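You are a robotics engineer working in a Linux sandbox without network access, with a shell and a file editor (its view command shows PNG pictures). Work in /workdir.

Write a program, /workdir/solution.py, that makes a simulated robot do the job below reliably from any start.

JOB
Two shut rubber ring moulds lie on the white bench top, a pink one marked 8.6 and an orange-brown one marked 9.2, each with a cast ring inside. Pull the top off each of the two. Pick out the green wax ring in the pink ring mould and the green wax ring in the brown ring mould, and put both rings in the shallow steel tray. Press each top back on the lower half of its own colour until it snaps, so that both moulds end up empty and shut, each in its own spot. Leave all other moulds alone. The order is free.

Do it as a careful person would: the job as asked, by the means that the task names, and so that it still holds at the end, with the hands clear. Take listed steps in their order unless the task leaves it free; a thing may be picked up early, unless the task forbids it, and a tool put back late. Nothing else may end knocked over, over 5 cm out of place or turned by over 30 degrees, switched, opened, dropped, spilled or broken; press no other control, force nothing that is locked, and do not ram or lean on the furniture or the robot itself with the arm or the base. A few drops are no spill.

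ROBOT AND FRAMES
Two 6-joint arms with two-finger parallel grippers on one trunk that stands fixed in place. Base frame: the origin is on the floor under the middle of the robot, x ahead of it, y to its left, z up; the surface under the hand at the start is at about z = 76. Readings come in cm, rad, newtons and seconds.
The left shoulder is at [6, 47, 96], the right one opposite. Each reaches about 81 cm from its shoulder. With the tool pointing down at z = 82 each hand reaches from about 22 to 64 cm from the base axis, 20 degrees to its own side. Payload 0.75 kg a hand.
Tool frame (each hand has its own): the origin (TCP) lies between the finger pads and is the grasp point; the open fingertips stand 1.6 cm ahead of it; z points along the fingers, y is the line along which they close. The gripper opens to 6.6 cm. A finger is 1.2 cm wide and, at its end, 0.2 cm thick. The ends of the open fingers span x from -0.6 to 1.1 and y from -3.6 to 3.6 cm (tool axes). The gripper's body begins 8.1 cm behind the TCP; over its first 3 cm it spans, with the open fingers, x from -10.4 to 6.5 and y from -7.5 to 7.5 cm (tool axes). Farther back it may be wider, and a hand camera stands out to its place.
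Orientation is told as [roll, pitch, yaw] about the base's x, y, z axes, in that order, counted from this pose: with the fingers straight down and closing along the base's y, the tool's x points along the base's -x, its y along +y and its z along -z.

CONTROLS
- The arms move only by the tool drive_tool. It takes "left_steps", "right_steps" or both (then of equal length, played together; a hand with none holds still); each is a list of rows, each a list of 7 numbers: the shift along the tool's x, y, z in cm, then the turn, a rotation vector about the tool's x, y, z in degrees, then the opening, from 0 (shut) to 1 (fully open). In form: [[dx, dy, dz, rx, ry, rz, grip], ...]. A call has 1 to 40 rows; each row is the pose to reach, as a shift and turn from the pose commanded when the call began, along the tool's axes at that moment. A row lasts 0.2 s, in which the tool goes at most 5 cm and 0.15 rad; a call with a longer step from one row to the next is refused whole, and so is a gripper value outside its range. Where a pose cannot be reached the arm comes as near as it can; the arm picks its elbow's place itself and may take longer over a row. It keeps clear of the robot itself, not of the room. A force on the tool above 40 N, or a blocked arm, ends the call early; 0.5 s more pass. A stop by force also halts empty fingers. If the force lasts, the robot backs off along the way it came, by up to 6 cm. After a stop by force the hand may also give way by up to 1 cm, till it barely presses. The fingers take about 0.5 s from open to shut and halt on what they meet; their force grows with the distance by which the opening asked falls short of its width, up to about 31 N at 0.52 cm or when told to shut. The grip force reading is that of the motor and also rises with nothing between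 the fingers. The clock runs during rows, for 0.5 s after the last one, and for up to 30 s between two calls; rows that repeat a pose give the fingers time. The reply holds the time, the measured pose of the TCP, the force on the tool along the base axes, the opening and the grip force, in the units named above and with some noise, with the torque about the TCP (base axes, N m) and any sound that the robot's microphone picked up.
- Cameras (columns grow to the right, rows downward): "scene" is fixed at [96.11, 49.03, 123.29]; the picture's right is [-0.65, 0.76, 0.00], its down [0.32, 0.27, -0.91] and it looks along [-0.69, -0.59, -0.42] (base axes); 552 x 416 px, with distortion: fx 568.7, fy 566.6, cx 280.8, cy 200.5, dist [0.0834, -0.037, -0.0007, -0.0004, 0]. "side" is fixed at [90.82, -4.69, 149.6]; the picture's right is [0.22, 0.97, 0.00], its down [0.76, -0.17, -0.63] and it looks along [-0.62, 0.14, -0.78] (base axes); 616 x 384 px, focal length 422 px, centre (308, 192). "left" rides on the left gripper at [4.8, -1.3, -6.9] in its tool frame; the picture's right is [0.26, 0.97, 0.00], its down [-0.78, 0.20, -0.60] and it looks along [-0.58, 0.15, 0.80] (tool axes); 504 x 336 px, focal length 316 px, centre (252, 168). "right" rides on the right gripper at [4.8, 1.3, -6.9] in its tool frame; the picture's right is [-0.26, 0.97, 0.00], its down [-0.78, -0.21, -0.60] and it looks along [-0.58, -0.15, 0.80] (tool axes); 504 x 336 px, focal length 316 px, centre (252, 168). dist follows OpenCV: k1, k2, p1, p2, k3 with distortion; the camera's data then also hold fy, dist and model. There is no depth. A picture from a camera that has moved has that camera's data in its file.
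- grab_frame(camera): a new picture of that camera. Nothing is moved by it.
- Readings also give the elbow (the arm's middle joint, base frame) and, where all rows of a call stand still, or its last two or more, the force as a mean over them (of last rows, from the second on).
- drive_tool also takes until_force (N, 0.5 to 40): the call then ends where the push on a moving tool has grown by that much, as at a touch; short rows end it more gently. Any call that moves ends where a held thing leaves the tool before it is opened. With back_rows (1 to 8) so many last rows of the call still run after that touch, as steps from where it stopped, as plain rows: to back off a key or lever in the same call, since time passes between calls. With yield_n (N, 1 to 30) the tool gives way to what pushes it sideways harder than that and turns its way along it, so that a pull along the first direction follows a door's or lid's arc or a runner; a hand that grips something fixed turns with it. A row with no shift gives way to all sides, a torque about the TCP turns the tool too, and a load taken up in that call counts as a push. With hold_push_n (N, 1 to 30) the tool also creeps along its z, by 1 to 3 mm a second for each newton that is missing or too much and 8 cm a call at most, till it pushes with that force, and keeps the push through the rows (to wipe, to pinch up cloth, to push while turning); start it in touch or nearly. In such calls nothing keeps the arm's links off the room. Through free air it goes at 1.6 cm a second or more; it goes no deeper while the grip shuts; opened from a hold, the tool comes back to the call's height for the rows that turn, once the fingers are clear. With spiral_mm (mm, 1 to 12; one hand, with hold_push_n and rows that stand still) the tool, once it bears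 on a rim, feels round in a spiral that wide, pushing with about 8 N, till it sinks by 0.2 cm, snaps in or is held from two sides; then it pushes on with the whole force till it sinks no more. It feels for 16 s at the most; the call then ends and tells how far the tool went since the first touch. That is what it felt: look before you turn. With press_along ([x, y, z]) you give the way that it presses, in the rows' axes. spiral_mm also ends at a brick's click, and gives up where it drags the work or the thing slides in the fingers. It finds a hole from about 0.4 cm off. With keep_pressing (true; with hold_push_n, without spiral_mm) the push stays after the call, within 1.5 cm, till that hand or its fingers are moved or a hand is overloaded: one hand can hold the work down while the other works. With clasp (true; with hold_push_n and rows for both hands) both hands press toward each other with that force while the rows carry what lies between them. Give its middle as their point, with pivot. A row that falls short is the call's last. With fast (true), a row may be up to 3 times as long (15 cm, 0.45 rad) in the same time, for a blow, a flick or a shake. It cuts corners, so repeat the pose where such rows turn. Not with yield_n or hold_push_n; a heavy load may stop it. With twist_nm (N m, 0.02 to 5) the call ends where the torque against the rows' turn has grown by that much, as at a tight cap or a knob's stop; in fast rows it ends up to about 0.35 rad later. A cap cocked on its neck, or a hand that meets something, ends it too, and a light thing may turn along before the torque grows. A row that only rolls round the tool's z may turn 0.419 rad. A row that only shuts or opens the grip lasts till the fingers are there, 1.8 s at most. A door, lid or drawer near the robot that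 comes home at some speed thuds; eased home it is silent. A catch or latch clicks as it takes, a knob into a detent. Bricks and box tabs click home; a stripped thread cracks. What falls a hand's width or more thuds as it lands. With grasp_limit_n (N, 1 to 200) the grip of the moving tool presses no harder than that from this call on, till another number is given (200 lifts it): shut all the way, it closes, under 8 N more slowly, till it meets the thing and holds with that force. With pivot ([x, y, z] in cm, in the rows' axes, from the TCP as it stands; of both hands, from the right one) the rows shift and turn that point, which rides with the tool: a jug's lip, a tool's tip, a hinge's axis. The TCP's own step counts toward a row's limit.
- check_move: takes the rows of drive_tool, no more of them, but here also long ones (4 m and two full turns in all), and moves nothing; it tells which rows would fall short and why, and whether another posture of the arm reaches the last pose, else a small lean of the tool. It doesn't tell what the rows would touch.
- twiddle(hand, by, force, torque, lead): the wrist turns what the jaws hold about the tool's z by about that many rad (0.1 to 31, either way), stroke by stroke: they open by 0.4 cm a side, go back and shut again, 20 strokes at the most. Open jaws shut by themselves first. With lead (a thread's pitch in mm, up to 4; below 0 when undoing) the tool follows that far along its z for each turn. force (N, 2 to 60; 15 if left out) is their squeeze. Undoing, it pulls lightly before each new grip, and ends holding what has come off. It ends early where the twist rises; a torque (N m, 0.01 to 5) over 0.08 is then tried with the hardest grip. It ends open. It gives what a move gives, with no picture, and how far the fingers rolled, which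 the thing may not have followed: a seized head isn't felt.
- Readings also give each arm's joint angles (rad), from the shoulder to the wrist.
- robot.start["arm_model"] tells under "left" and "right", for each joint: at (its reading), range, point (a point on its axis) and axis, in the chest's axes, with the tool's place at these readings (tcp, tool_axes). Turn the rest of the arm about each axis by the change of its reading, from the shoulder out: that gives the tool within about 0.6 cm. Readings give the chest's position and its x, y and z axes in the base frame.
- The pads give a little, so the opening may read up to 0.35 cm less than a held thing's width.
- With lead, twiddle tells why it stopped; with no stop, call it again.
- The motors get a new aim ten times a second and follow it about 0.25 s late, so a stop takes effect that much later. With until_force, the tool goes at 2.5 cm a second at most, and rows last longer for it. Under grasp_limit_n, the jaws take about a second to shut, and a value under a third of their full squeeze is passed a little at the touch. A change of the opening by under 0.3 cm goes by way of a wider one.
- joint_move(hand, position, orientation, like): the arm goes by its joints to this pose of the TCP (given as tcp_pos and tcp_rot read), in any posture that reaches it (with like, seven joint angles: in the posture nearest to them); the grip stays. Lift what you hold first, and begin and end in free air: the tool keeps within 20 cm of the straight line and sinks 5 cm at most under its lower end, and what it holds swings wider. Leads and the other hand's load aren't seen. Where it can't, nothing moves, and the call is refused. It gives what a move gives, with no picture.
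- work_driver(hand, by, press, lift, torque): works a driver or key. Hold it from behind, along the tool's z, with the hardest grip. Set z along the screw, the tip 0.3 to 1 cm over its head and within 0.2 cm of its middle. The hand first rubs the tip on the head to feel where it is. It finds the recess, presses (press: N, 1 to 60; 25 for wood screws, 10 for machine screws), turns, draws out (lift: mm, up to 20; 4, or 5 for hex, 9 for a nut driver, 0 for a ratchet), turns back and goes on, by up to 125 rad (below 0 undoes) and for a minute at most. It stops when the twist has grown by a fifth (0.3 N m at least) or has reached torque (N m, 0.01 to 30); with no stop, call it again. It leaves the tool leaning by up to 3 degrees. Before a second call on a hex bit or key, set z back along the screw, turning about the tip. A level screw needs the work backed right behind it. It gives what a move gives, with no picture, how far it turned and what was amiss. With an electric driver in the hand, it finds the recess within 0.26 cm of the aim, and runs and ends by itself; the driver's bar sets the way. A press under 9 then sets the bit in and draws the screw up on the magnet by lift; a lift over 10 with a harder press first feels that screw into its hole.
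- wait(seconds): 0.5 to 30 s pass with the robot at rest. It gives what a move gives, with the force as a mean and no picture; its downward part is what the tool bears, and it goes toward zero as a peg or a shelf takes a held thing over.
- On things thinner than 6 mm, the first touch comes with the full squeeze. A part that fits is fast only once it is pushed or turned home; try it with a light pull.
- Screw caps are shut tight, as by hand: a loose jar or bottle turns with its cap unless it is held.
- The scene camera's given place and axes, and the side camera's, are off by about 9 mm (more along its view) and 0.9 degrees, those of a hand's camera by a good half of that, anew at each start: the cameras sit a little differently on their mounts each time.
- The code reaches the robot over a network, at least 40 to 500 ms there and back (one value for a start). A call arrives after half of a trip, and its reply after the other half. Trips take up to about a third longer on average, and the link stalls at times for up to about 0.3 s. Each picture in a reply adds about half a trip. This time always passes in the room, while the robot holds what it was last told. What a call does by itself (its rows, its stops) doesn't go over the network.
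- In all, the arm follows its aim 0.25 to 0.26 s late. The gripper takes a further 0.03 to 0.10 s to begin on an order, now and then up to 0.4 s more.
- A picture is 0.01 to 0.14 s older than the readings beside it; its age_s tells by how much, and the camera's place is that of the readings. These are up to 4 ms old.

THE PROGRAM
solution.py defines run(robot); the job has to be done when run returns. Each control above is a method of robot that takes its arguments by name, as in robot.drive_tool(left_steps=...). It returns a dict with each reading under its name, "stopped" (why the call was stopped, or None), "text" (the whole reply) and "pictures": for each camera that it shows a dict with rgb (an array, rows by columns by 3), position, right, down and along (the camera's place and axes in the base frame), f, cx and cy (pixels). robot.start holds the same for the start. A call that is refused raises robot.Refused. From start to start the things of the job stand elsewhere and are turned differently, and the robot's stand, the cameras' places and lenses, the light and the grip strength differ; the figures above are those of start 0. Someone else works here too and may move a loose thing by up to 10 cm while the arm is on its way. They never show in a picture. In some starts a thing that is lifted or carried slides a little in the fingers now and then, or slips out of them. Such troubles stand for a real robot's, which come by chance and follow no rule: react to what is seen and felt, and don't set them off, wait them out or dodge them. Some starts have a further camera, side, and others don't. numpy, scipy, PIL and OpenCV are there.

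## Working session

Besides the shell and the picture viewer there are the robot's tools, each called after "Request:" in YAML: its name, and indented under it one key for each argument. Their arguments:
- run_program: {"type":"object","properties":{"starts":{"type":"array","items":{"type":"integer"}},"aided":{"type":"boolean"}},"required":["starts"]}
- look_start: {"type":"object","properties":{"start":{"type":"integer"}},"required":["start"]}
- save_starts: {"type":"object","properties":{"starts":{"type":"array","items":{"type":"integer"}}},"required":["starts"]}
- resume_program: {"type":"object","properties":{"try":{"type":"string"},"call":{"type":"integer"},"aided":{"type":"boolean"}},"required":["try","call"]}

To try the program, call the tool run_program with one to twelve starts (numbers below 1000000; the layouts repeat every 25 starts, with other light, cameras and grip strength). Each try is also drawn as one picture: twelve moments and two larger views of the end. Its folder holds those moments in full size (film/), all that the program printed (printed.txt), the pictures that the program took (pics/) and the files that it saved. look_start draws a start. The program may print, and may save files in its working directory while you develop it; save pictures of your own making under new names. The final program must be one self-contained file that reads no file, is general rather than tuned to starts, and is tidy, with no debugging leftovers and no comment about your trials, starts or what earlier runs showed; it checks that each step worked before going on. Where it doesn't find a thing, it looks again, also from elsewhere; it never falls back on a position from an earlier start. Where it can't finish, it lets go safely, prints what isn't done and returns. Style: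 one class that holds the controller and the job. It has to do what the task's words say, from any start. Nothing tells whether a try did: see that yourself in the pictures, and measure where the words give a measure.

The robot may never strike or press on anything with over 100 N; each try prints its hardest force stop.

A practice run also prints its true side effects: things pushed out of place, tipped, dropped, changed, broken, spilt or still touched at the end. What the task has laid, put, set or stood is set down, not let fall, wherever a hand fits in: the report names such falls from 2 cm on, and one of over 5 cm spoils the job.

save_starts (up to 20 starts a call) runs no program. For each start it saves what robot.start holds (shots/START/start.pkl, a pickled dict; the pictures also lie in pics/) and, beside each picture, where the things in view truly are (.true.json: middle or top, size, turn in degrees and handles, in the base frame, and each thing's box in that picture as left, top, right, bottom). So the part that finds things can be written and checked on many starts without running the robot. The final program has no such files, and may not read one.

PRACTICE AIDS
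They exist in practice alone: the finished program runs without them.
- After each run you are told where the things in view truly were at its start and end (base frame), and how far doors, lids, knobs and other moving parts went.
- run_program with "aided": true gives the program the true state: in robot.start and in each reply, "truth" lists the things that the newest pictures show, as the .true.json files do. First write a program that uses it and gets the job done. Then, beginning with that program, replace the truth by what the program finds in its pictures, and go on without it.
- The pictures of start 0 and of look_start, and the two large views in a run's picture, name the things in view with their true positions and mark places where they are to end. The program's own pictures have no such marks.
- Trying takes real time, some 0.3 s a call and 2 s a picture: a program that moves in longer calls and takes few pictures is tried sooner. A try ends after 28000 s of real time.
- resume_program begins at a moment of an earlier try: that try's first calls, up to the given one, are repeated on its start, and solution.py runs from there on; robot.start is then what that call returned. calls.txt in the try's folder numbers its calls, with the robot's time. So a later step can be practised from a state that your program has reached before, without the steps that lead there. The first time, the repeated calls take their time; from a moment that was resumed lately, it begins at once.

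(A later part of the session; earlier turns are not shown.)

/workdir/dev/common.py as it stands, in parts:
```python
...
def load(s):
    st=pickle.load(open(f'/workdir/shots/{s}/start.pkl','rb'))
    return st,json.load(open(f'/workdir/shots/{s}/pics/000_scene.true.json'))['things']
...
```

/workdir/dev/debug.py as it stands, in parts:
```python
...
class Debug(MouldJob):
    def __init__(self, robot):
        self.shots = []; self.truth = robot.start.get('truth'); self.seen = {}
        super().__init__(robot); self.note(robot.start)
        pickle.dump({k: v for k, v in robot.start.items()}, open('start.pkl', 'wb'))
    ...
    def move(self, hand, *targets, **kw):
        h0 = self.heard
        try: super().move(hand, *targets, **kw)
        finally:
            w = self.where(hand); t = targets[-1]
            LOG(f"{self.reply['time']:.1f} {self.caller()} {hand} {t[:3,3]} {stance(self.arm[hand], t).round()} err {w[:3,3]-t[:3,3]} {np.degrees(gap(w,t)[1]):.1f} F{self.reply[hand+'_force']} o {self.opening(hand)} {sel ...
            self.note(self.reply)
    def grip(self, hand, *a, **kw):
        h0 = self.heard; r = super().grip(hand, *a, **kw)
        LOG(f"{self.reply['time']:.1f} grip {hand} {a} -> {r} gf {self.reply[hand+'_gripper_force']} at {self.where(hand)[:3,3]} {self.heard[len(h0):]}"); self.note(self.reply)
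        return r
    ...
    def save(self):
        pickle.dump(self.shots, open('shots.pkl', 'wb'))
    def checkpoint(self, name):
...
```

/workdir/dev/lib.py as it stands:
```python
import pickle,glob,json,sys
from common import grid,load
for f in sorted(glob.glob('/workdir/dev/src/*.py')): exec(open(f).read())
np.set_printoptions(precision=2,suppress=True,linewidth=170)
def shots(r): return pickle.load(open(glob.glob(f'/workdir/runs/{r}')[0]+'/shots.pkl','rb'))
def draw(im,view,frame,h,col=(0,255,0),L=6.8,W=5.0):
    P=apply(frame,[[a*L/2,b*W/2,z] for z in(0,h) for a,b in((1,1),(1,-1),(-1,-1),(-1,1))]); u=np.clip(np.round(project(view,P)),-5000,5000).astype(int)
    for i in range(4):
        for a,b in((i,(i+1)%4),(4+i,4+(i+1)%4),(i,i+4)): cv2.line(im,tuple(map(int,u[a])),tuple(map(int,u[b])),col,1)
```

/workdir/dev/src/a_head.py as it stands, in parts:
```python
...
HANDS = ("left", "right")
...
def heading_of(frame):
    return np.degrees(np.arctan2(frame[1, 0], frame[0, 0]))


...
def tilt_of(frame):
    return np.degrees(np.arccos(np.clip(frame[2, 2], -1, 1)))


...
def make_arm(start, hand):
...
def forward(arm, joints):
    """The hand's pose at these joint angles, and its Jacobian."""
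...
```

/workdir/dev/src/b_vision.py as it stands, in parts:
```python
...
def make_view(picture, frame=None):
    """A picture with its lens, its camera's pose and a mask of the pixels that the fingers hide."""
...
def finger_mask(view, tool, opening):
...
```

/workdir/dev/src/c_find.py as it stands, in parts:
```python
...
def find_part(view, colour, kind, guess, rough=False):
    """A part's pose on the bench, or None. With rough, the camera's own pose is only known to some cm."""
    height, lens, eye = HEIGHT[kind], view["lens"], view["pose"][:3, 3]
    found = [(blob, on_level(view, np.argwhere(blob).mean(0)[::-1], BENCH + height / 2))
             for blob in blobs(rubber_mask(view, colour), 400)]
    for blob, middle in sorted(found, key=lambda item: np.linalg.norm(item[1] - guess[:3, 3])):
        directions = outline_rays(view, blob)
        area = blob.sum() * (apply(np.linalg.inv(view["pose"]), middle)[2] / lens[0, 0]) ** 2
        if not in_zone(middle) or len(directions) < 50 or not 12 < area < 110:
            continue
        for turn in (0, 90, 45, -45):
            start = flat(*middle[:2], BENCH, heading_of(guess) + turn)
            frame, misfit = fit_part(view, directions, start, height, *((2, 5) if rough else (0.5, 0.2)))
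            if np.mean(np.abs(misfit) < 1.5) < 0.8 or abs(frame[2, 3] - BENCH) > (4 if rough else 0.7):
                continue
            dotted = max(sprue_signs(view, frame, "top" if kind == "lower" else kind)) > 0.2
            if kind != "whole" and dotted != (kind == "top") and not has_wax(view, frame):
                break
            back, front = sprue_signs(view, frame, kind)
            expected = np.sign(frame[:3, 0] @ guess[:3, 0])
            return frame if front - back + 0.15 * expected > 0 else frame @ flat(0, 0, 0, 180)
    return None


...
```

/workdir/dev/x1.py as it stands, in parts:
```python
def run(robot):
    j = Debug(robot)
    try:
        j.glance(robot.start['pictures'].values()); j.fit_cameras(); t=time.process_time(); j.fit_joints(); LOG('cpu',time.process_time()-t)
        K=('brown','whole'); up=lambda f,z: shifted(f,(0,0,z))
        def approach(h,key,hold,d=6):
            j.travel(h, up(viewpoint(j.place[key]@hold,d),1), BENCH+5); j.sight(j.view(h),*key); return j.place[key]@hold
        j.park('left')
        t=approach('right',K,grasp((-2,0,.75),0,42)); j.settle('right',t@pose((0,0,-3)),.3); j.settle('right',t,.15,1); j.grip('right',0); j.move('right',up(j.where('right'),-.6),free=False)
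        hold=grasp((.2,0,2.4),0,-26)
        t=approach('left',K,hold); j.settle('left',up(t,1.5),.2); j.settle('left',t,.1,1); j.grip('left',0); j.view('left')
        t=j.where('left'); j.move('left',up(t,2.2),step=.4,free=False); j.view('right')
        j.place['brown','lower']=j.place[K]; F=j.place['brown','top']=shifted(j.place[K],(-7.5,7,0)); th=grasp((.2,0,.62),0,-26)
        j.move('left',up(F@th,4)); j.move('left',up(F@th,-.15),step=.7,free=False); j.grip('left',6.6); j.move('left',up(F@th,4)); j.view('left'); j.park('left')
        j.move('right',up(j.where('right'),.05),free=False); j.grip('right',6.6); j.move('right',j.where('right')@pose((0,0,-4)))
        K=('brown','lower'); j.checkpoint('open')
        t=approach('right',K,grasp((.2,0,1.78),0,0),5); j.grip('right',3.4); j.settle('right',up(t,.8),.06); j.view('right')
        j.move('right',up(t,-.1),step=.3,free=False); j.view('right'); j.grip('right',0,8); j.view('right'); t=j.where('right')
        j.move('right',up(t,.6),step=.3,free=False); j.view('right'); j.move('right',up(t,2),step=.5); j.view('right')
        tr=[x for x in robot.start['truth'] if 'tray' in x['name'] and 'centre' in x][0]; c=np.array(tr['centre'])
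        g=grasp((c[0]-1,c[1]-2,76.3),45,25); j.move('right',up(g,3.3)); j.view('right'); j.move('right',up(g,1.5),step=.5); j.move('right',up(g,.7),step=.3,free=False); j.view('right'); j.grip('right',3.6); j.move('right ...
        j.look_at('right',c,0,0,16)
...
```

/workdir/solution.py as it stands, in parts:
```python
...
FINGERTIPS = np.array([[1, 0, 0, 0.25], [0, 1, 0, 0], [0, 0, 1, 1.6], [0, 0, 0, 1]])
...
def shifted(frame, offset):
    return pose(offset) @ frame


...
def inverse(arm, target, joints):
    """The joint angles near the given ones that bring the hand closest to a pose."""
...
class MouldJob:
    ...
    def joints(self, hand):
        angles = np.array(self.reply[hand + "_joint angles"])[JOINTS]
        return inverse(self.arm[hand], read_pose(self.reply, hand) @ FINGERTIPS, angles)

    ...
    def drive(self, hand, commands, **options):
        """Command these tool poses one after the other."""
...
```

View /workdir/view/s.png

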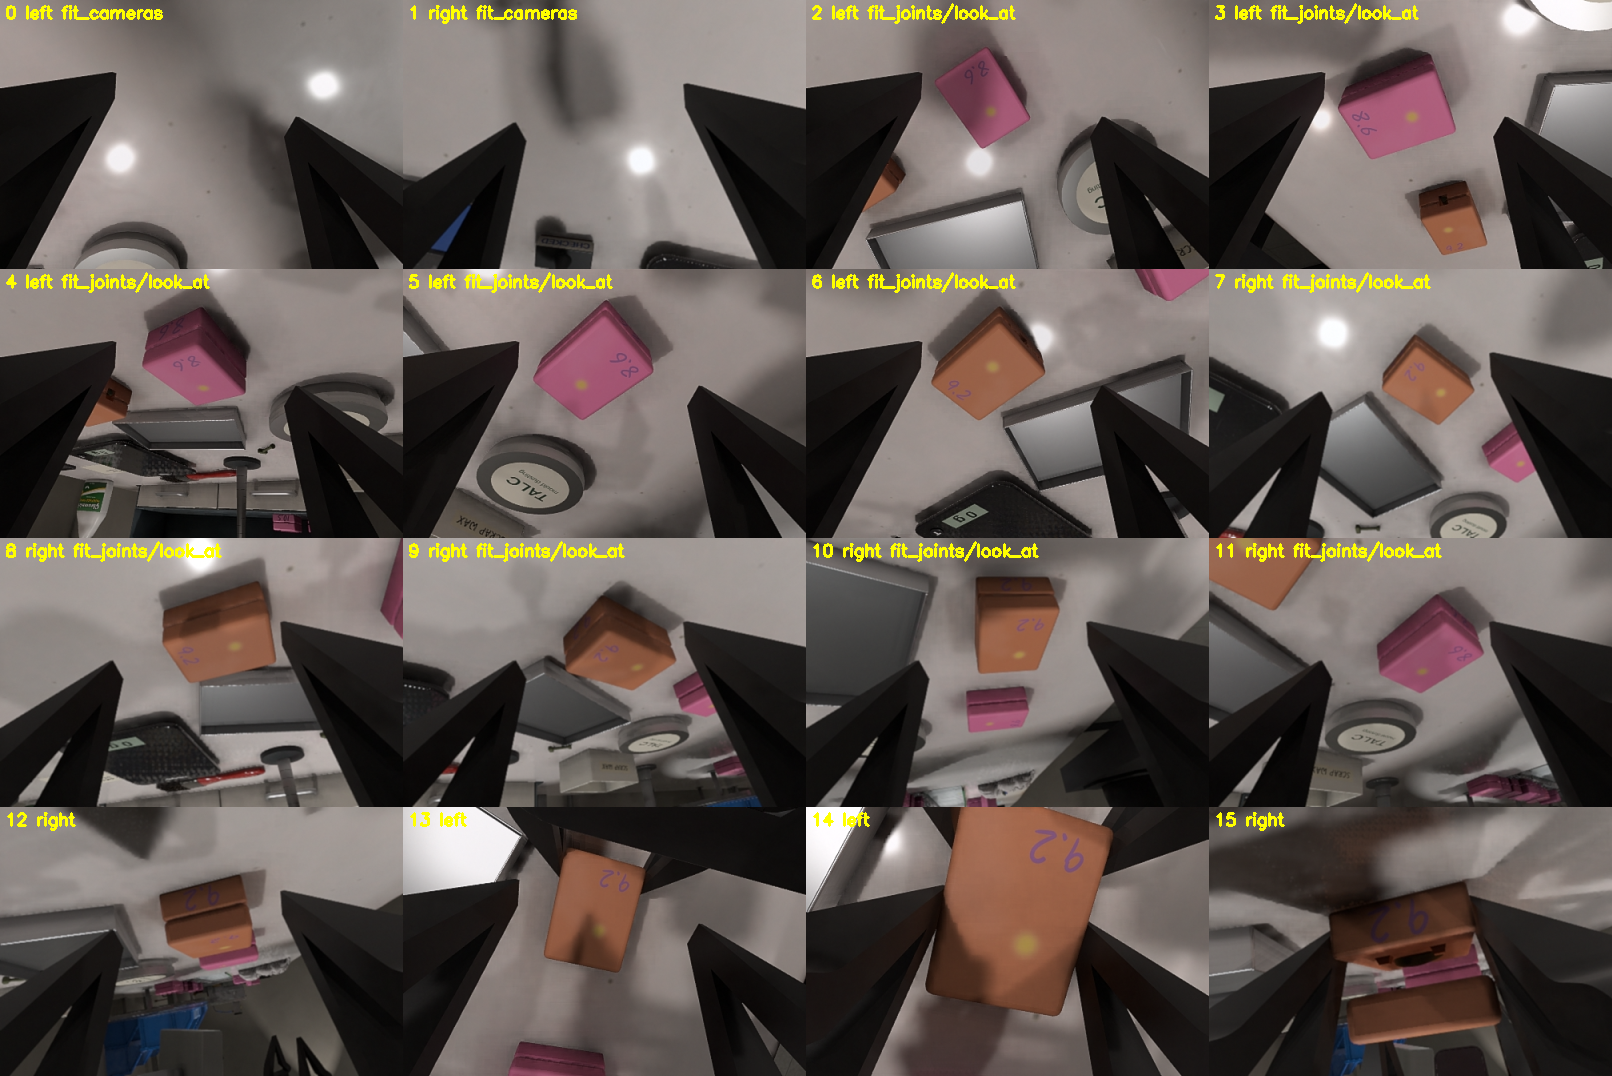

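View /workdir/runs/010_start13/film.png

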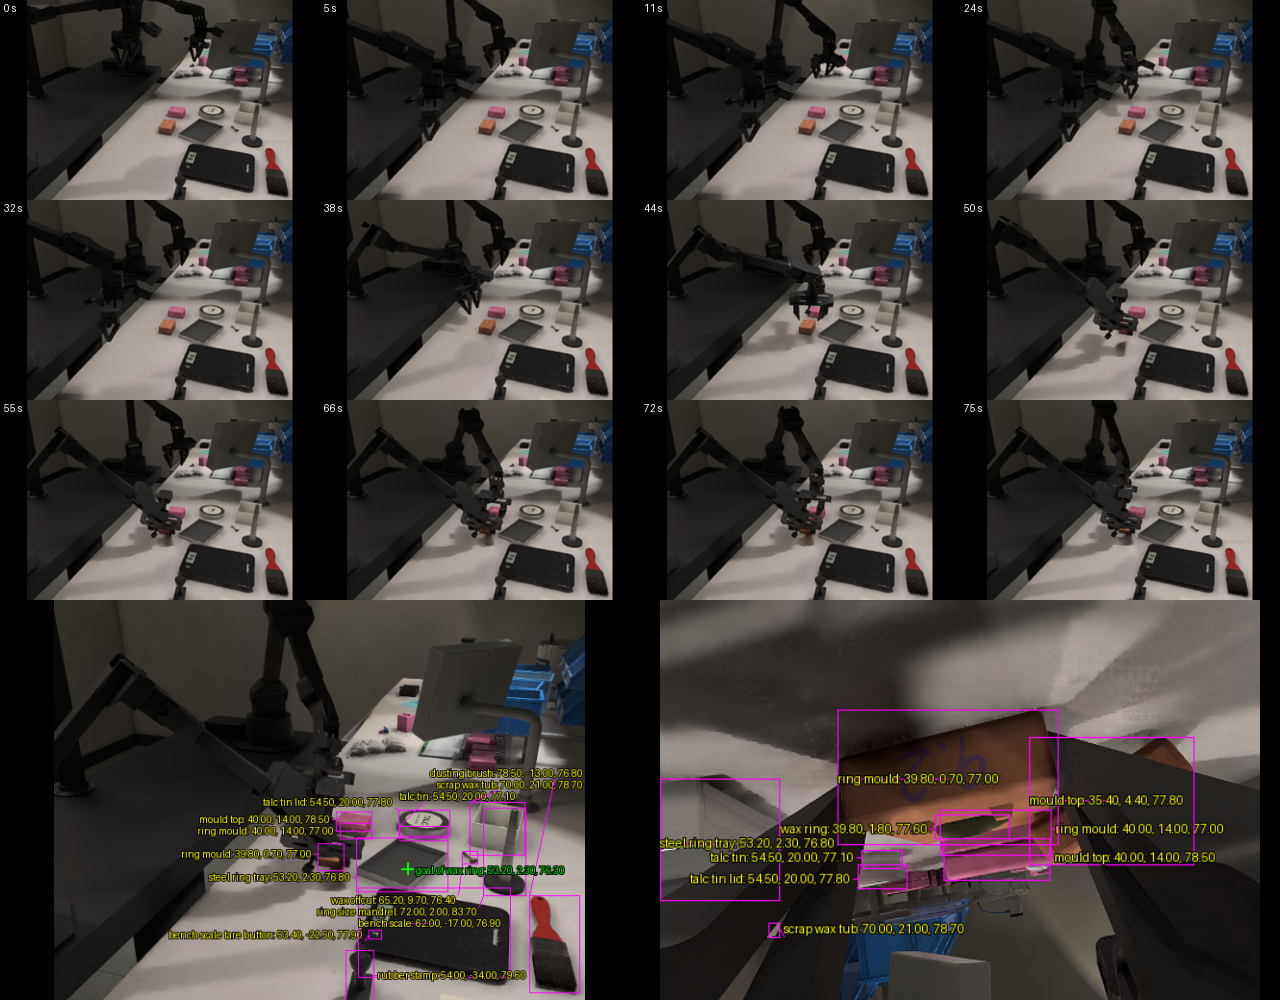

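```bash
cd /workdir && python3 - <<'E'
p='dev/debug.py'; s=open(p).read()
s=s.replace('''    def grip(self''','''    def drive(self, hand, *a, **kw):
        super().drive(hand, *a, **kw); q = self.joints(hand)
        self.track.append((hand, q, inverse(self.arm[hand], self.command[hand] @ FINGERTIPS, q), self.reply[hand + '_force'], self.reply[hand + '_wrist_torque'], self.reply['time']))
    def grip(self''').replace("self.shots = [];","self.shots = []; self.track = [];").replace("pickle.dump(self.shots, open('shots.pkl', 'wb'))","pickle.dump(self.shots, open('shots.pkl', 'wb')); pickle.dump(self.track, open('track.pkl', 'wb'))")
open(p,'w').write(s)
p='dev/x1.py'; s=open(p).read()
s=s.replace("j.move('left',up(F@th,4)); j.move('left',up(F@th,-.15)","j.move('left',shifted(t,(0,2.5,1.5)),up(F@th,3.3)); j.move('left',up(F@th,-.15)").replace('(-7.5,7,0)','(-8,3,0)').replace('2.4),0,-26','2.5),0,-26').replace('.62),0,-26','.72),0,-26')
open(p,'w').write(s)
p='dev/src/c_find.py'; s=open(p).read()
s=s.replace('(0.5, 0.2))','(0.06, 0.2))')
open(p,'w').write(s)
E
cat dev/src/*.py dev/debug.py dev/x1.py > solution.py
```

```text
(no output)
```

Request:
run_program:
  starts: [13]
  aided: true

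```text
start 13: the program ran to its end; ended at 134 s after 93 calls; force stops 0; side effects: none; picture: runs/011_start13/film.png
truly, at the start (base frame, cm): ring mould middle [40.0, 14.0, 77.0], turned -90.0 degrees; steel ring tray top [53.2, 2.3, 76.3], turned 71.0 degrees; ring mould middle [40.0, 0.0, 77.0], turned 0.0 degrees; talc tin lid middle [54.5, 20.0, 77.8], turned -90.0 degrees; talc tin middle [54.5, 20.0, 77.1], turned -90.0 degrees; mould top middle [40.0, 14.0, 78.5], turned -90.0 degrees; mould top middle [40.0, 0.0, 78.5], turned 0.0 degrees; scrap wax tub middle [70.0, 21.0, 78.7], turned -95.0 degrees; wax offcut middle [72.3, 23.3, 76.7], turned 80.0 degrees; wax offcut middle [65.2, 9.7, 76.4], turned -50.0 degrees; steel ring tray middle [53.2, 2.3, 76.8], turned 71.0 degrees; bench scale tare button middle [53.4, -22.5, 77.9], slid to -0.0 (shut 0.0, open 0.2); mould top middle [64.4, 63.7, 78.6], turned -79.0 degrees; ring mould middle [64.4, 63.7, 77.0], turned -79.0 degrees; talc pouch middle [32.4, 70.4, 77.8]
truly, at the end (base frame, cm): ring mould middle [40.0, 14.0, 77.0], turned -90.0 degrees; steel ring tray top [53.2, 2.3, 76.3], turned 71.0 degrees; ring mould middle [40.2, 0.6, 77.0], turned -1.0 degrees; wax ring middle [40.1, 1.7, 77.6], turned -1.0 degrees; mould top middle [32.0, 3.3, 76.8], turned 0.0 degrees; mould top middle [40.0, 14.0, 78.5], turned -90.0 degrees; steel ring tray middle [53.2, 2.3, 76.8], turned 71.0 degrees; rubber stamp middle [54.0, -34.0, 79.6], turned -84.0 degrees; bench scale tare button middle [53.4, -22.5, 77.9], slid to -0.0 (shut 0.0, open 0.2); talc tin lid middle [54.5, 20.0, 77.8], turned -90.0 degrees; talc tin middle [54.5, 20.0, 77.1], turned -90.0 degrees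; ink pad middle [57.0, -48.0, 76.8], turned -90.0 degrees; wax offcut middle [65.2, 9.7, 76.4], turned -50.0 degrees; bench scale middle [62.0, -17.0, 76.9], turned -90.0 degrees; batch card middle [69.0, -36.0, 76.0], its own corners [[64.4, -29.7, 76.0], [65.1, -42.7, 76.0], [73.6, -42.3, 76.0], [72.9, -29.3, 76.0]], 100% lying open; ring size mandrel middle [72.0, 2.0, 83.7], turned -90.0 degrees
truly, parts that move: bench scale tare button slides from 0 (shut) to 2 (open) mm: -0 at the start, -0 to -0 on the way, -0 at the end
```

```bash
cd /workdir && sed -n '/^cpu/,$p' runs/011*/log.txt | cut -c1-200
```

```text
cpu 1.4859923200000003
49.6 travel right [39.87 -7.96 79.58] [89. 42.] err [-0.04  0.05 -0.  ] 0.2 F[-2.1, 0.8, 4.3] o 6.61  
   picture 12 right
   sight brown whole [39.94 -0.34 75.95] h89.2 t0.4
51.0 settle right [39.86 -4.34 78.95] [89. 42.] err [-0.42  0.06  0.01] 0.7 F[-8.5, -8.7, 4.8] o 6.61  
52.1 settle right [39.86 -4.34 78.95] [89. 42.] err [-0.1   0.04  0.  ] 0.4 F[-9.5, -8.7, 6.2] o 6.61  
53.4 settle right [39.9  -2.34 76.71] [89. 42.] err [-0.12 -0.04  0.05] 0.5 F[-9.0, -9.3, 6.6] o 6.61  
54.9 grip right (0,) -> 4.97 gf 33.1 at [39.88 -2.33 76.73] pop
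      T ring mould [40.0, 0.0, 77.0] yaw 0.0 tilt 0 z [76.0, 78.1]
55.8  right [39.88 -2.33 76.13] [90. 42.] err [0.08 0.14 0.59] 0.4 F[-10.2, -12.9, 13.0] o 4.97  
      T ring mould [40.0, 0.2, 77.0] yaw 0.0 tilt 0 z [76.0, 78.1]
      T mould top [40.0, 0.2, 78.5] yaw 0.0 tilt 0 z [77.7, 79.3]
60.3 travel left [39.89 -0.54 85.41] [ 89. -26.] err [ 0.14 -0.07  0.01] 0.5 F[-12.3, 15.5, 1.8] o 6.61  
      T ring mould [40.2, 0.3, 77.1] yaw 0.0 tilt 1 z [76.0, 78.1]
      T mould top [40.2, 0.3, 78.6] yaw 0.0 tilt 0 z [77.7, 79.4]
   picture 13 left
   sight brown whole [40.1   0.06 75.9 ] h89.4 t0.0
61.7 settle left [40.1   0.26 79.9 ] [ 89. -26.] err [0.3  0.25 0.06] 0.9 F[3.8, -3.2, 5.2] o 6.61  
62.5 settle left [40.1   0.26 79.9 ] [ 89. -26.] err [ 0.07  0.2  -0.24] 0.4 F[-2.5, 1.9, 3.9] o 6.61  
      T mould top [40.2, 0.3, 78.6] yaw -1.0 tilt 1 z [77.7, 79.4]
63.4 settle left [40.1   0.26 79.9 ] [ 89. -26.] err [ 0.01  0.16 -0.16] 0.5 F[-7.6, 7.4, -4.1] o 6.61  
64.3 settle left [40.1   0.26 79.9 ] [ 89. -26.] err [ 0.04  0.09 -0.13] 0.3 F[11.0, -10.1, -1.2] o 6.61  
      T ring mould [40.2, 0.3, 77.1] yaw -1.0 tilt 1 z [76.0, 78.1]
65.4 settle left [40.1   0.26 78.4 ] [ 89. -26.] err [-0.16  0.13 -0.17] 0.3 F[-8.2, 9.6, 3.5] o 6.61  
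66.3 settle left [40.1   0.26 78.4 ] [ 89. -26.] err [-0.08  0.01 -0.18] 0.1 F[-11.8, 13.0, 4.5] o 6.61  
      T ring mould [40.2, 0.4, 77.1] yaw -1.0 tilt 1 z [76.0, 78.1]
67.2 settle left [40.1   0.26 78.4 ] [ 89. -26.] err [-0.04 -0.02 -0.14] 0.1 F[-2.0, 2.6, -3.5] o 6.61  
      T mould top [40.2, 0.4, 78.6] yaw -1.0 tilt 1 z [77.7, 79.4]
68.1 settle left [40.1   0.26 78.4 ] [ 89. -26.] err [-0.03 -0.08 -0.07] 0.2 F[-7.5, 5.8, -4.9] o 6.61  
69.0 settle left [40.1   0.26 78.4 ] [ 89. -26.] err [-0.   -0.11 -0.03] 0.3 F[-6.1, 3.8, -5.4] o 6.61  
70.5 grip left (0,) -> 4.93 gf 33.5 at [40.14  0.21 78.43] 
      T ring mould [40.2, 0.4, 77.1] yaw 0.0 tilt 1 z [76.0, 78.1]
      T mould top [40.2, 0.4, 78.6] yaw 0.0 tilt 1 z [77.8, 79.4]
   picture 14 left
72.6  left [40.14  0.21 80.63] [ 89. -26.] err [-0.23  0.18 -0.95] 1.1 F[-2.3, 0.6, -9.9] o 4.93  
      T ring mould [40.0, 0.6, 77.1] yaw 0.0 tilt 1 z [76.0, 78.1]
      T mould top [40.0, 0.6, 79.8] yaw -1.0 tilt 1 z [79.0, 80.7]
      T wax ring [39.9, 1.7, 77.6] yaw 0.0 tilt 4 z [76.9, 78.3]
      T mould top [40.0, 0.6, 79.9] yaw -1.0 tilt 1 z [79.0, 80.7]
   picture 15 right
74.4  left [32.1   3.26 79.92] [ 89. -26.] err [ 0.1  -0.17 -0.42] 0.4 F[11.3, -13.0, -7.8] o 4.94  
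      T wax ring [40.0, 1.7, 77.6] yaw 0.0 tilt 4 z [76.9, 78.3]
      T mould top [32.2, 3.2, 79.7] yaw 0.0 tilt 1 z [78.8, 80.5]
76.0  left [32.1   3.26 76.47] [ 89. -26.] err [-0.03  0.    0.16] 0.4 F[1.4, -2.3, 8.5] o 4.94  
      T mould top [32.1, 3.4, 76.8] yaw 0.0 tilt 0 z [76.0, 77.6]
77.5 grip left (6.6,) -> 6.6 gf 0.1 at [32.19  3.45 76.39] 
      T ring mould [40.0, 0.6, 77.0] yaw 0.0 tilt 1 z [76.0, 78.1]
      T mould top [32.1, 3.4, 76.8] yaw 0.0 tilt 0 z [76.0, 77.5]
78.6  left [32.1   3.26 80.62] [ 89. -26.] err [-0.08 -0.04 -0.21] 0.5 F[-2.3, 1.7, -9.3] o 6.6  
      T ring mould [40.1, 0.6, 77.0] yaw 0.0 tilt 1 z [76.0, 78.1]
   picture 16 left
84.5 park/travel left [34.03 33.99 92.  ] [-30.   0.] err [-0.26 -0.2   0.36] 1.3 F[12.9, -6.2, 1.1] o 6.6  
      T wax ring [40.1, 1.7, 77.6] yaw 0.0 tilt 4 z [76.9, 78.3]
85.4  right [40.01 -1.77 76.79] [89. 42.] err [ 0.02 -0.03 -0.06] 0.6 F[-7.0, -3.9, 8.1] o 4.95  
      T ring mould [40.1, 0.6, 77.0] yaw -1.0 tilt 0 z [76.0, 78.1]
      T wax ring [40.1, 1.7, 77.6] yaw -1.0 tilt 4 z [76.9, 78.3]
86.9 grip right (6.6,) -> 6.57 gf 0.1 at [40.02 -1.94 76.44] 
      T ring mould [40.2, 0.6, 77.0] yaw -1.0 tilt 0 z [76.0, 78.0]
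88.0  right [39.94 -4.62 79.41] [89. 42.] err [ 0.16  0.09 -0.29] 0.6 F[9.4, 8.9, -9.7] o 6.57  
CHECKPOINT open 88.0
90.3 travel right [40.08 -2.24 82.98] [89. -0.] err [-0.01 -0.   -0.25] 0.5 F[-15.0, -22.4, -0.9] o 6.57  
   picture 17 right
   sight brown lower [32.25  3.2  75.97] h-90.0 t0.0
92.2 grip right (3.4,) -> 3.35 gf 0.0 at [40.15 -2.25 82.64] 
99.0 settle right [32.25  3.   78.55] [-90.   0.] err [-0.11  0.04 -0.34] 0.3 F[-2.0, -6.1, 2.8] o 3.35  
99.9 settle right [32.25  3.   78.55] [-90.   0.] err [0.06 0.17 0.36] 0.2 F[-1.7, -4.1, -6.0] o 3.35  
100.8 settle right [32.25  3.   78.55] [-90.   0.] err [0.14 0.15 0.38] 0.2 F[0.8, 1.5, -4.3] o 3.35  
101.7 settle right [32.25  3.   78.55] [-90.   0.] err [ 0.05 -0.04 -0.17] 0.1 F[12.3, 24.9, -4.1] o 3.35  
102.5 settle right [32.25  3.   78.55] [-90.   0.] err [ 0.02  0.04 -0.05] 0.3 F[-2.0, -1.6, -7.2] o 3.35  
   picture 18 right
104.2  right [32.25  3.   77.65] [-90.   0.] err [-0.04 -0.16 -0.19] 0.5 F[-4.4, -10.1, 5.2] o 3.35  
   picture 19 right
107.5 grip right (0, 8) -> 0.0 gf 25.8 at [32.34  2.89 77.46] 
      T mould top [32.0, 3.4, 76.8] yaw 0.0 tilt 0 z [76.0, 77.5]
   picture 20 right
108.8  right [32.34  2.89 78.06] [-90.   0.] err [-0.1  -0.08 -0.21] 0.4 F[3.0, 3.3, -7.3] o 0.0  
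      T mould top [32.0, 3.3, 76.8] yaw 0.0 tilt 0 z [76.0, 77.5]
   picture 21 right
110.6  right [32.34  2.89 79.46] [-90.   0.] err [-0.1   0.04 -0.2 ] 0.5 F[1.3, 2.9, -7.8] o 0.0  
   picture 22 right
115.3  right [52.2  0.3 79.6] [45. 25.] err [-0.21 -0.11 -0.33] 0.6 F[-18.8, -19.6, 2.5] o 0.0  
   picture 23 right
116.9  right [52.2  0.3 77.8] [45. 25.] err [-0.05 -0.11 -0.33] 0.7 F[1.5, 3.2, 4.8] o 0.0  
118.0  right [52.2  0.3 77. ] [45. 25.] err [ 0.05 -0.03 -0.05] 0.1 F[3.7, 4.2, 4.8] o 0.0  
   picture 24 right
119.7 grip right (3.6,) -> 3.61 gf 0.1 at [52.14  0.26 76.72] 
120.8  right [52.2  0.3 80.3] [45. 25.] err [ 0.02  0.01 -0.19] 0.1 F[6.0, 7.5, -7.2] o 3.61  
122.3 grip right (6.6,) -> 6.59 gf 0.2 at [52.24  0.32 80.24] 
124.2 look_at/travel right [46.1  -5.12 88.96] [46. 10.] err [-0.08  0.04 -0.21] 0.6 F[18.7, 19.7, -0.9] o 6.59  
   picture 25 right
126.5 look_at/travel right [30.16 -0.79 83.71] [62.  0.] err [ 0.12 -0.06  0.12] 0.2 F[1.6, 2.4, 3.4] o 6.59  
   picture 26 right
130.3 park/travel right [ 34.01 -34.01  92.  ] [30.  0.] err [-0.15  0.06  0.41] 1.1 F[11.4, 6.7, -2.2] o 6.59  
CHECKPOINT empty 130.3
133.6 travel left [32.24  3.36 84.43] [-90. -26.] err [ 0.21  0.17 -0.3 ] 0.4 F[-14.8, 29.7, -0.3] o 6.6  
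   picture 27 left
   sight brown lower None
133.6 travel left [32.1   2.9  82.58] [ 89. -26.] err [0.35 0.63 1.55] 179.4 F[-14.8, 29.7, -0.3] o 6.6  
Traceback (most recent call last):
  File "solution.py", line 668, in run
    t=approach('left',('brown','top'),th,5); j.settle('left',up(t,1.5),.2); j.settle('left',t,.07,1); j.grip('left',0); t=j.where('left'); j.move('left',up(t,3),step=1)
  File "solution.py", line 649, in approach
    j.travel(h, up(viewpoint(j.place[key]@hold,d),1), BENCH+5); j.sight(j.view(h),*key); return j.place[key]@hold
    ~~~~~~~~^^^^^^^^^^^^^^^^^^^^^^^^^^^^^^^^^^^^^^^^^^^^^^^^^^
  File "solution.py", line 502, in travel
    self.move(hand, *route, hold=1)
    ~~~~~~~~~^^^^^^^^^^^^^^^^^^^^^^
  File "solution.py", line 619, in move
    try: super().move(hand, *targets, **kw)
         ~~~~~~~~~~~~^^^^^^^^^^^^^^^^^^^^^^
  File "solution.py", line 477, in move
    raise Trouble(f"the {hand} arm cannot reach {aim[:3, 3].round()}")
<run_path>.Trouble: the left arm cannot reach [32.  3. 84.]
```

```bash
cd /workdir/dev && cat >> lib.py <<'E'
def LOG(*a): print(*a)
def runfile(r,n): return pickle.load(open(glob.glob(f'/workdir/runs/{r}')[0]+f'/{n}.pkl','rb'))
def sview(s):
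    tool=s['hand']@np.linalg.inv(FINGERTIPS); v=make_view(s['pic'],tool@s['mount']); v['hidden']=finger_mask(v,tool,s['read'][s['cam']+'_opening']); return v
def FS(f): return None if f is None else f"{f[:3,3]} h{heading_of(f):.1f} t{tilt_of(f):.1f}"
E
cat > t6.py <<'E'
from lib import *
r='011_start13'; st=runfile(r,'start'); T=runfile(r,'track')
for h in HANDS:
    arm=make_arm(st,h); A=[];B=[];prev=None
    for hh,q,c,F,M,t in T:
        if hh!=h: continue
        H,J=forward(arm,q); tcp=(H@np.linalg.inv(FINGERTIPS))[:3,3]; M=np.array(M)+np.cross(tcp-H[:3,3],F)/100
        tau=J[:3].T@F/100+J[3:].T@M; A.append(c-q);B.append(-tau)
        print(h,t,q[1:3],'dq',((q-prev)*1000).round() if prev is not None else '', 'lead',((c-q)*1000).round(),'tau',-tau); prev=q
    A=np.array(A);B=np.array(B)
    for j in range(6): p=np.polyfit(A[:,j],B[:,j],1); print(h,j,p,np.std(np.polyval(p,A[:,j])-B[:,j]))
E
python3 t6.py | cut -c1-170
```

```text
Traceback (most recent call last):
  File "/workdir/dev/t6.py", line 1, in <module>
    from lib import *
  File "/workdir/dev/lib.py", line 3, in <module>
    for f in sorted(glob.glob('/workdir/dev/src/*.py')): exec(open(f).read())
                                                         ~~~~^^^^^^^^^^^^^^^^
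  File "<string>", line 2
    def glance(self, pictures):
IndentationError: unexpected indent
```

```bash
cd /workdir/dev && sed -i "s|^for f in sorted(glob.glob('/workdir/dev/src/\*.py')): exec(open(f).read())|open('/tmp/all.py','w').write(''.join(open(f).read() for f in sorted(glob.glob('/workdir/dev/src/*.py')))); exec(compile(open('/tmp/all.py').read(),'/tmp/all.py','exec'))|" lib.py; python3 t6.py | tr -s ' ' | cut -c1-150
```

```text
left 2.1 [-0.08 2.08] dq lead [ 4. -15. 3. 1. 1. -1.] tau [ 0.4 0.19 4.47 0.24 2.4 -0.02]
left 6.7 [0.24 1.88] dq [ -7. 318. -201. -31. 159. 8.] lead [-3. 12. -7. -0. 6. -0.] tau [-0.18 -1.03 -5.02 -0.34 -2.42 -0.09]
left 13.4 [0.67 1.07] dq [ 331. 434. -806. 24. 468. 86.] lead [ 3. 6. -8. 8. 8. -1.] tau [ 0.19 -2.15 -6.17 0.13 -3.9 0.03]
left 17.0 [0.49 1.51] dq [ -81. -185. 444. 0. -604. -1485.] lead [ -3. -30. 12. 10. -11. -6.] tau [-0.22 0.7 5.68 -0. 3.56 -0. ]
left 20.6 [0.1 2.27] dq [ 94. -384. 753. -11. -821. 1491.] lead [ 2. -14. 7. 15. -11. -8.] tau [ 0.46 -0.67 4.09 0.07 1.84 -0.01]
left 24.3 [0.48 1.53] dq [ 73. 371. -739. 13. 813. 1473.] lead [-5. 8. -9. 13. 4. -0.] tau [-0.67 -1.78 -5.8 -0.17 -3.15 0.06]
left 28.4 [0.7 1.1] dq [ 89. 228. -428. 2. 202. -1474.] lead [ 1. 6. -10. 13. 4. -12.] tau [ 0.42 -2.55 -6.75 0.03 -4.49 -0.04]
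left 32.0 [-0.07 2.07] dq [-497. -777. 974. 10. -207. -94.] lead [ -5. -12. 9. 4. 2. -10.] tau [-0.41 0.13 4.82 -0.34 3.41 -0.07]
left 60.3 [0.65 1.31] dq [ 382. 725. -765. 413. -249. 2301.] lead [-0. 6. -6. 14. -5. -7.] tau [-0.51 -1.15 -5.55 0.53 -3.96 -0.01]
left 61.7 [0.72 1.37] dq [ -17. 71. 65. 46. -114. -85.] lead [ -3. 9. 8. 26. -4. -16.] tau [ 0.42 3.34 2.99 -0.32 0.8 0.05]
left 62.5 [0.73 1.38] dq [ -0. 5. 2. 17. 1. -15.] lead [ 3. 6. 4. 16. 5. -5.] tau [-0.34 2.07 0.55 -0.06 -0.06 0.05]
left 63.4 [0.73 1.37] dq [ 0. 1. -6. 0. 10. 12.] lead [ 5. -18. -5. 17. -3. -8.] tau [-0.7 -3.52 -4.46 0.49 -1.75 -0.03]
left 64.3 [0.73 1.37] dq [ 1. -2. 4. 4. -9. -2.] lead [ 6. -18. 6. 15. -4. -9.] tau [ 1.27 1.09 4.13 -0.22 2.31 0.04]
left 65.4 [0.75 1.38] dq [ 2. 25. 9. 14. -28. -23.] lead [ 4. 7. 1. 16. -4. -9.] tau [-0.18 0.27 -2.85 0.27 -1.73 -0.07]
left 66.3 [0.76 1.38] dq [ 1. 2. -3. 1. -4. -0.] lead [ 3. 6. -9. 14. 1. -8.] tau [-0.91 -0.35 -4.59 0.52 -3.06 0.06]
left 67.2 [0.76 1.38] dq [ 0. 0. -2. -2. 1. 0.] lead [ 2. -20. -9. 11. 4. -8.] tau [-0.09 -2.59 -2.29 0.44 -0.79 0.06]
left 68.1 [0.76 1.38] dq [-0. 0. -3. 2. 2. -3.] lead [ 0. -21. -8. 10. 5. -5.] tau [-1.22 -3.92 -4.37 0.47 -1.58 0.01]
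left 69.0 [0.75 1.38] dq [ 0. -1. 1. 1. -3. -1.] lead [ -1. -21. -8. 8. 9. -3.] tau [-1.32 -3.86 -3.76 0.36 -1.25 0.02]
left 70.5 [0.75 1.37] dq [ -0. 0. -5. -10. 8. 8.] lead [ -1. -21. -3. 18. 1. -12.] tau [ 0.21 0.58 1.61 -0.14 0.77 -0.02]
left 72.6 [0.73 1.36] dq [ 2. -22. -11. -28. 47. 35.] lead [ -3. -38. -5. 15. 2. -10.] tau [-0.67 -5.46 -3.4 0.39 -0.39 -0.01]
left 74.4 [0.54 1.75] dq [ 88. -195. 389. 99. -221. -59.] lead [ 3. -35. 15. 22. -3. -6.] tau [ 1.1 -1.58 3.92 -0.1 2.45 0.13]
left 76.0 [0.6 1.77] dq [ -2. 58. 20. 87. -68. -87.] lead [ -4. 12. 7. 18. -4. -15.] tau [-0.33 4.2 2.92 -0.4 0.05 0.07]
left 77.5 [0.6 1.77] dq [-2. 4. 2. -6. -5. 5.] lead [ -2. 8. 5. 24. 1. -20.] tau [-0.01 2.42 1.9 -0.23 0.43 0.03]
left 78.6 [0.51 1.76] dq [ 7. -87. -15. -105. 86. 111.] lead [ -2. -32. -7. 24. 10. -19.] tau [-0.32 -4.64 -3.43 0.37 -0.5 -0.05]
left 84.5 [-0.09 2.09] dq [ -487. -606. 335. -494. 559. -2180.] lead [ -1. -10. -0. -2. 2. -2.] tau [ 0.04 0.2 4.52 -0.23 2.44 -0.09]
left 133.6 [1.1 0.5] dq [ 676. 1192. -1594. -232. 829. -406.] lead [ 4. -3. -0. 12. 5. 1.] tau [ 1.44 -3.12 -5.81 0.02 -5.55 -0.03]
left 0 [86.99 -0.11] 0.6191031154199231
left 1 [77.3 -0.23] 2.0736276907570326
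left 2 [492.34 -0.55] 2.1795328802622187
left 3 [1.24 0.05] 0.30126194005664386
left 4 [-205.66 -0.37] 2.2461275498605398
left 5 [-0.71 -0. ] 0.05251190745739329
right 5.0 [-0.08 2.08] dq lead [ 1. -10. 3. -17. -3. 7.] tau [-0.56 0.38 4.21 -0.54 2.17 -0.09]
right 8.8 [0.24 1.87] dq [ -3. 318. -202. -37. 163. 10.] lead [ 1. 13. -7. -12. 2. 10.] tau [ 0.14 -0.87 -4.63 -0.14 -2.25 -0. ]
right 10.9 [-0.07 2.07] dq [ 7. -306. 199. 39. -160. 1.] lead [ 3. -16. 6. -13. -4. 8.] tau [-0.59 0.32 4.37 -0.27 2.29 0.01]
right 34.9 [0.65 1.11] dq [ 514. 720. -964. -23. 256. 89.] lead [ 5. 7. 1. -4. -3. 2.] tau [ 0.21 -0.8 -3.41 -0.03 -2.65 -0.04]
right 38.1 [0.73 1.18] dq [ 216. 84. 73. -357. -268. 1343.] lead [ 4. 9. -0. -5. -1. 6.] tau [ 1.47 -1.69 -5.59 -0.41 -3.73 -0.01]
right 40.9 [0.44 1.76] dq [ -204. -296. 576. 357. -601. -1337.] lead [ -1. -25. 7. 2. -7. -4.] tau [-0.4 -0.85 4.29 -0.01 2.37 0.03]
right 43.7 [0.72 1.22] dq [ -223. 279. -540. 372. 590. -1357.] lead [-3. 9. -6. -7. -1. 1.] tau [-1.69 -1.95 -5.75 0.18 -3.68 -0.07]
right 46.5 [0.84 0.97] dq [ 332. 120. -252. -371. -115. 1352.] lead [ 5. 7. 1. -2. -6. 6.] tau [ 0.88 -1.93 -6.03 0.13 -4.39 -0.04]
right 49.6 [0.59 1.81] dq [ -402. -249. 843. 1145. -428. -1894.] lead [-5. 9. 5. 2. -0. -4.] tau [-0.91 2.14 0.96 -0.16 -0.15 0.1 ]
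right 51.0 [0.65 1.71] dq [ 70. 61. -97. -30. -25. 103.] lead [ 1. 11. -6. -5. -10. 1.] tau [-0.93 0.4 -3.16 0.45 -1.88 -0.05]
right 52.1 [0.65 1.7 ] dq [ -2. 3. -9. -13. -2. 4.] lead [ -5. 10. -1. 7. -12. -12.] tau [-1.29 1.07 -2.96 0.4 -2. -0.02]
right 53.4 [0.73 1.64] dq [ 32. 81. -68. 26. -25. -7.] lead [ 2. 12. -2. 15. -16. -16.] tau [-1.26 1.03 -2.95 0.58 -2.02 0.14]
right 54.9 [0.73 1.63] dq [ 1. 2. -2. 2. -5. -4.] lead [ 1. 11. 0. 13. -11. -12.] tau [ 0.62 1.75 -0.45 0.18 -0.62 0.03]
right 55.8 [0.74 1.63] dq [ -0. 4. -3. 16. 0. -13.] lead [ 2. 22. -1. 11. -18. -22.] tau [-0.58 3.67 -2.49 0.46 -2.33 0.01]
right 85.4 [0.74 1.62] dq [ 6. 5. -8. 8. -8. 8.] lead [-5. 16. 7. -5. -9. -6.] tau [-1.74 2.98 -0.42 -0.24 -1.42 -0.15]
right 86.9 [0.75 1.62] dq [ -2. 5. 2. 3. -1. -14.] lead [-3. 11. 5. -8. -8. 8.] tau [-0.55 2.97 1.27 -0.16 -0.46 0.12]
right 88.0 [0.65 1.71] dq [ -44. -100. 85. -42. 35. 20.] lead [ -4. -33. 17. 1. -4. -11.] tau [ 1.27 -2.84 2.01 -0.3 2.13 -0.05]
right 90.3 [0.9 0.88] dq [ 223. 248. -828. -1154. 793. 1157.] lead [ 5. 11. -9. -9. 5. 2.] tau [ 0.69 -3.39 -6.95 0.02 -5.05 -0.03]
right 92.2 [0.9 0.87] dq [ 2. 7. -10. -8. 7. 3.] lead [ 3. 4. 1. -1. -1. -1.] tau [ 1.1 -3.1 -6.66 0.09 -4.93 -0.02]
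right 99.0 [0.94 0.95] dq [ 164. 39. 78. 6. -122. 3295.] lead [ 4. 8. 5. 2. -2. 2.] tau [ 0.54 0.7 -0.9 0.15 -1.1 0.01]
right 99.9 [0.94 0.93] dq [ 2. -1. -22. -9. 23. 4.] lead [ 2. -30. 9. -3. -11. -0.] tau [ 0.18 -3.89 -2.8 -0.11 -0.69 0. ]
right 100.8 [0.94 0.92] dq [-3. 0. -1. 4. 1. -0.] lead [ -3. -31. 25. 4. -20. -1.] tau [-0.04 -1.96 -0.55 0.11 0.54 0.05]
right 101.7 [0.94 0.94] dq [ 0. -0. 20. -1. -18. -0.] lead [ -2. -32. 12. 4. -9. -2.] tau [-0.17 1.74 6.46 0.09 5.07 -0.02]
right 102.5 [0.94 0.94] dq [-1. -1. -2. 6. 1. -3.] lead [ -0. -33. 0. -1. -2. 0.] tau [-0.62 -4.11 -2.41 -0.16 -0.14 0.01]
right 104.2 [0.95 0.95] dq [ 2. 16. 5. -8. -11. 3.] lead [ 4. 6. 13. -1. -15. -1.] tau [ 0.45 1.06 -1.77 -0. -2.18 -0.07]
right 107.5 [0.95 0.95] dq [-0. 0. -0. -3. -5. -0.] lead [ 4. 6. 13. 2. -10. -1.] tau [ 0.66 0.59 -2.45 0.25 -2.39 0.03]
right 108.8 [0.95 0.94] dq [ 1. -4. -6. -0. 18. 1.] lead [ 3. -37. 4. 2. -9. -2.] tau [ 0.69 -3.29 -0.72 0.15 0.95 -0.03]
right 110.6 [0.93 0.93] dq [ 1. -21. -8. -0. 24. -7.] lead [ 1. -36. 2. 3. -3. -7.] tau [-0.06 -3.55 -0.97 -0.09 0.99 -0.05]
right 115.3 [1. 0.86] dq [ -288. 71. -77. 2. -424. -2634.] lead [ -4. 7. -2. 1. -7. -10.] tau [-0.24 -2.16 -5.9 -0.04 -4.33 0.05]
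right 116.9 [1.03 0.85] dq [ -1. 33. -4. -1. -30. -9.] lead [ -3. 0. 21. -6. -20. -1.] tau [-0.68 3.38 2.34 -0.09 0.66 -0.01]
right 118.0 [1.04 0.86] dq [ -0. 6. 9. -1. -26. 7.] lead [ -2. 3. 17. -7. -14. 3.] tau [-0.14 3.79 2.96 0.19 1.06 0.1 ]
right 119.7 [1.04 0.86] dq [ 0. 3. 1. 3. -0. -2.] lead [ -2. -0. 16. -10. -14. 4.] tau [-0.14 3.93 2.82 0.11 0.9 0.05]
right 120.8 [0.99 0.85] dq [ 0. -51. -16. -1. 64. 1.] lead [ -1. -38. 0. -8. -3. 3.] tau [-0.53 -3.1 0.04 -0.2 1.37 -0.02]
right 122.3 [0.99 0.84] dq [-0. -1. -3. 0. 4. -1.] lead [ -1. -37. 3. -8. -7. 3.] tau [-0.43 -3.96 -2.13 -0.2 -0.23 -0.07]
right 124.2 [0.75 0.95] dq [ 7. -238. 110. 14. 391. -25.] lead [ 6. -38. 12. -7. 1. 1.] tau [ 0.21 1.42 6.48 0.07 5.65 -0.05]
right 126.5 [0.71 1.19] dq [282. -41. 234. -13. -19. 8.] lead [ 6. 5. 16. -4. -4. 4.] tau [ 0.16 2.53 2.25 0.06 1.01 -0. ]
right 130.3 [-0.08 2.08] dq [-656. -790. 892. 14. -117. -96.] lead [ -1. -18. 9. -14. 0. 7.] tau [-0.37 -0.04 4.05 -0.2 3. -0.03]
right 0 [126.49 -0.19] 0.633793004351708
right 1 [64.26 0.18] 2.121512537421328
right 2 [287.77 -2.28] 2.8283844629500523
right 3 [20.69 0.06] 0.1860475072267555
right 4 [-15.12 -0.6 ] 2.5671329919575365
right 5 [-1.13 -0.01] 0.058511581236037134
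```

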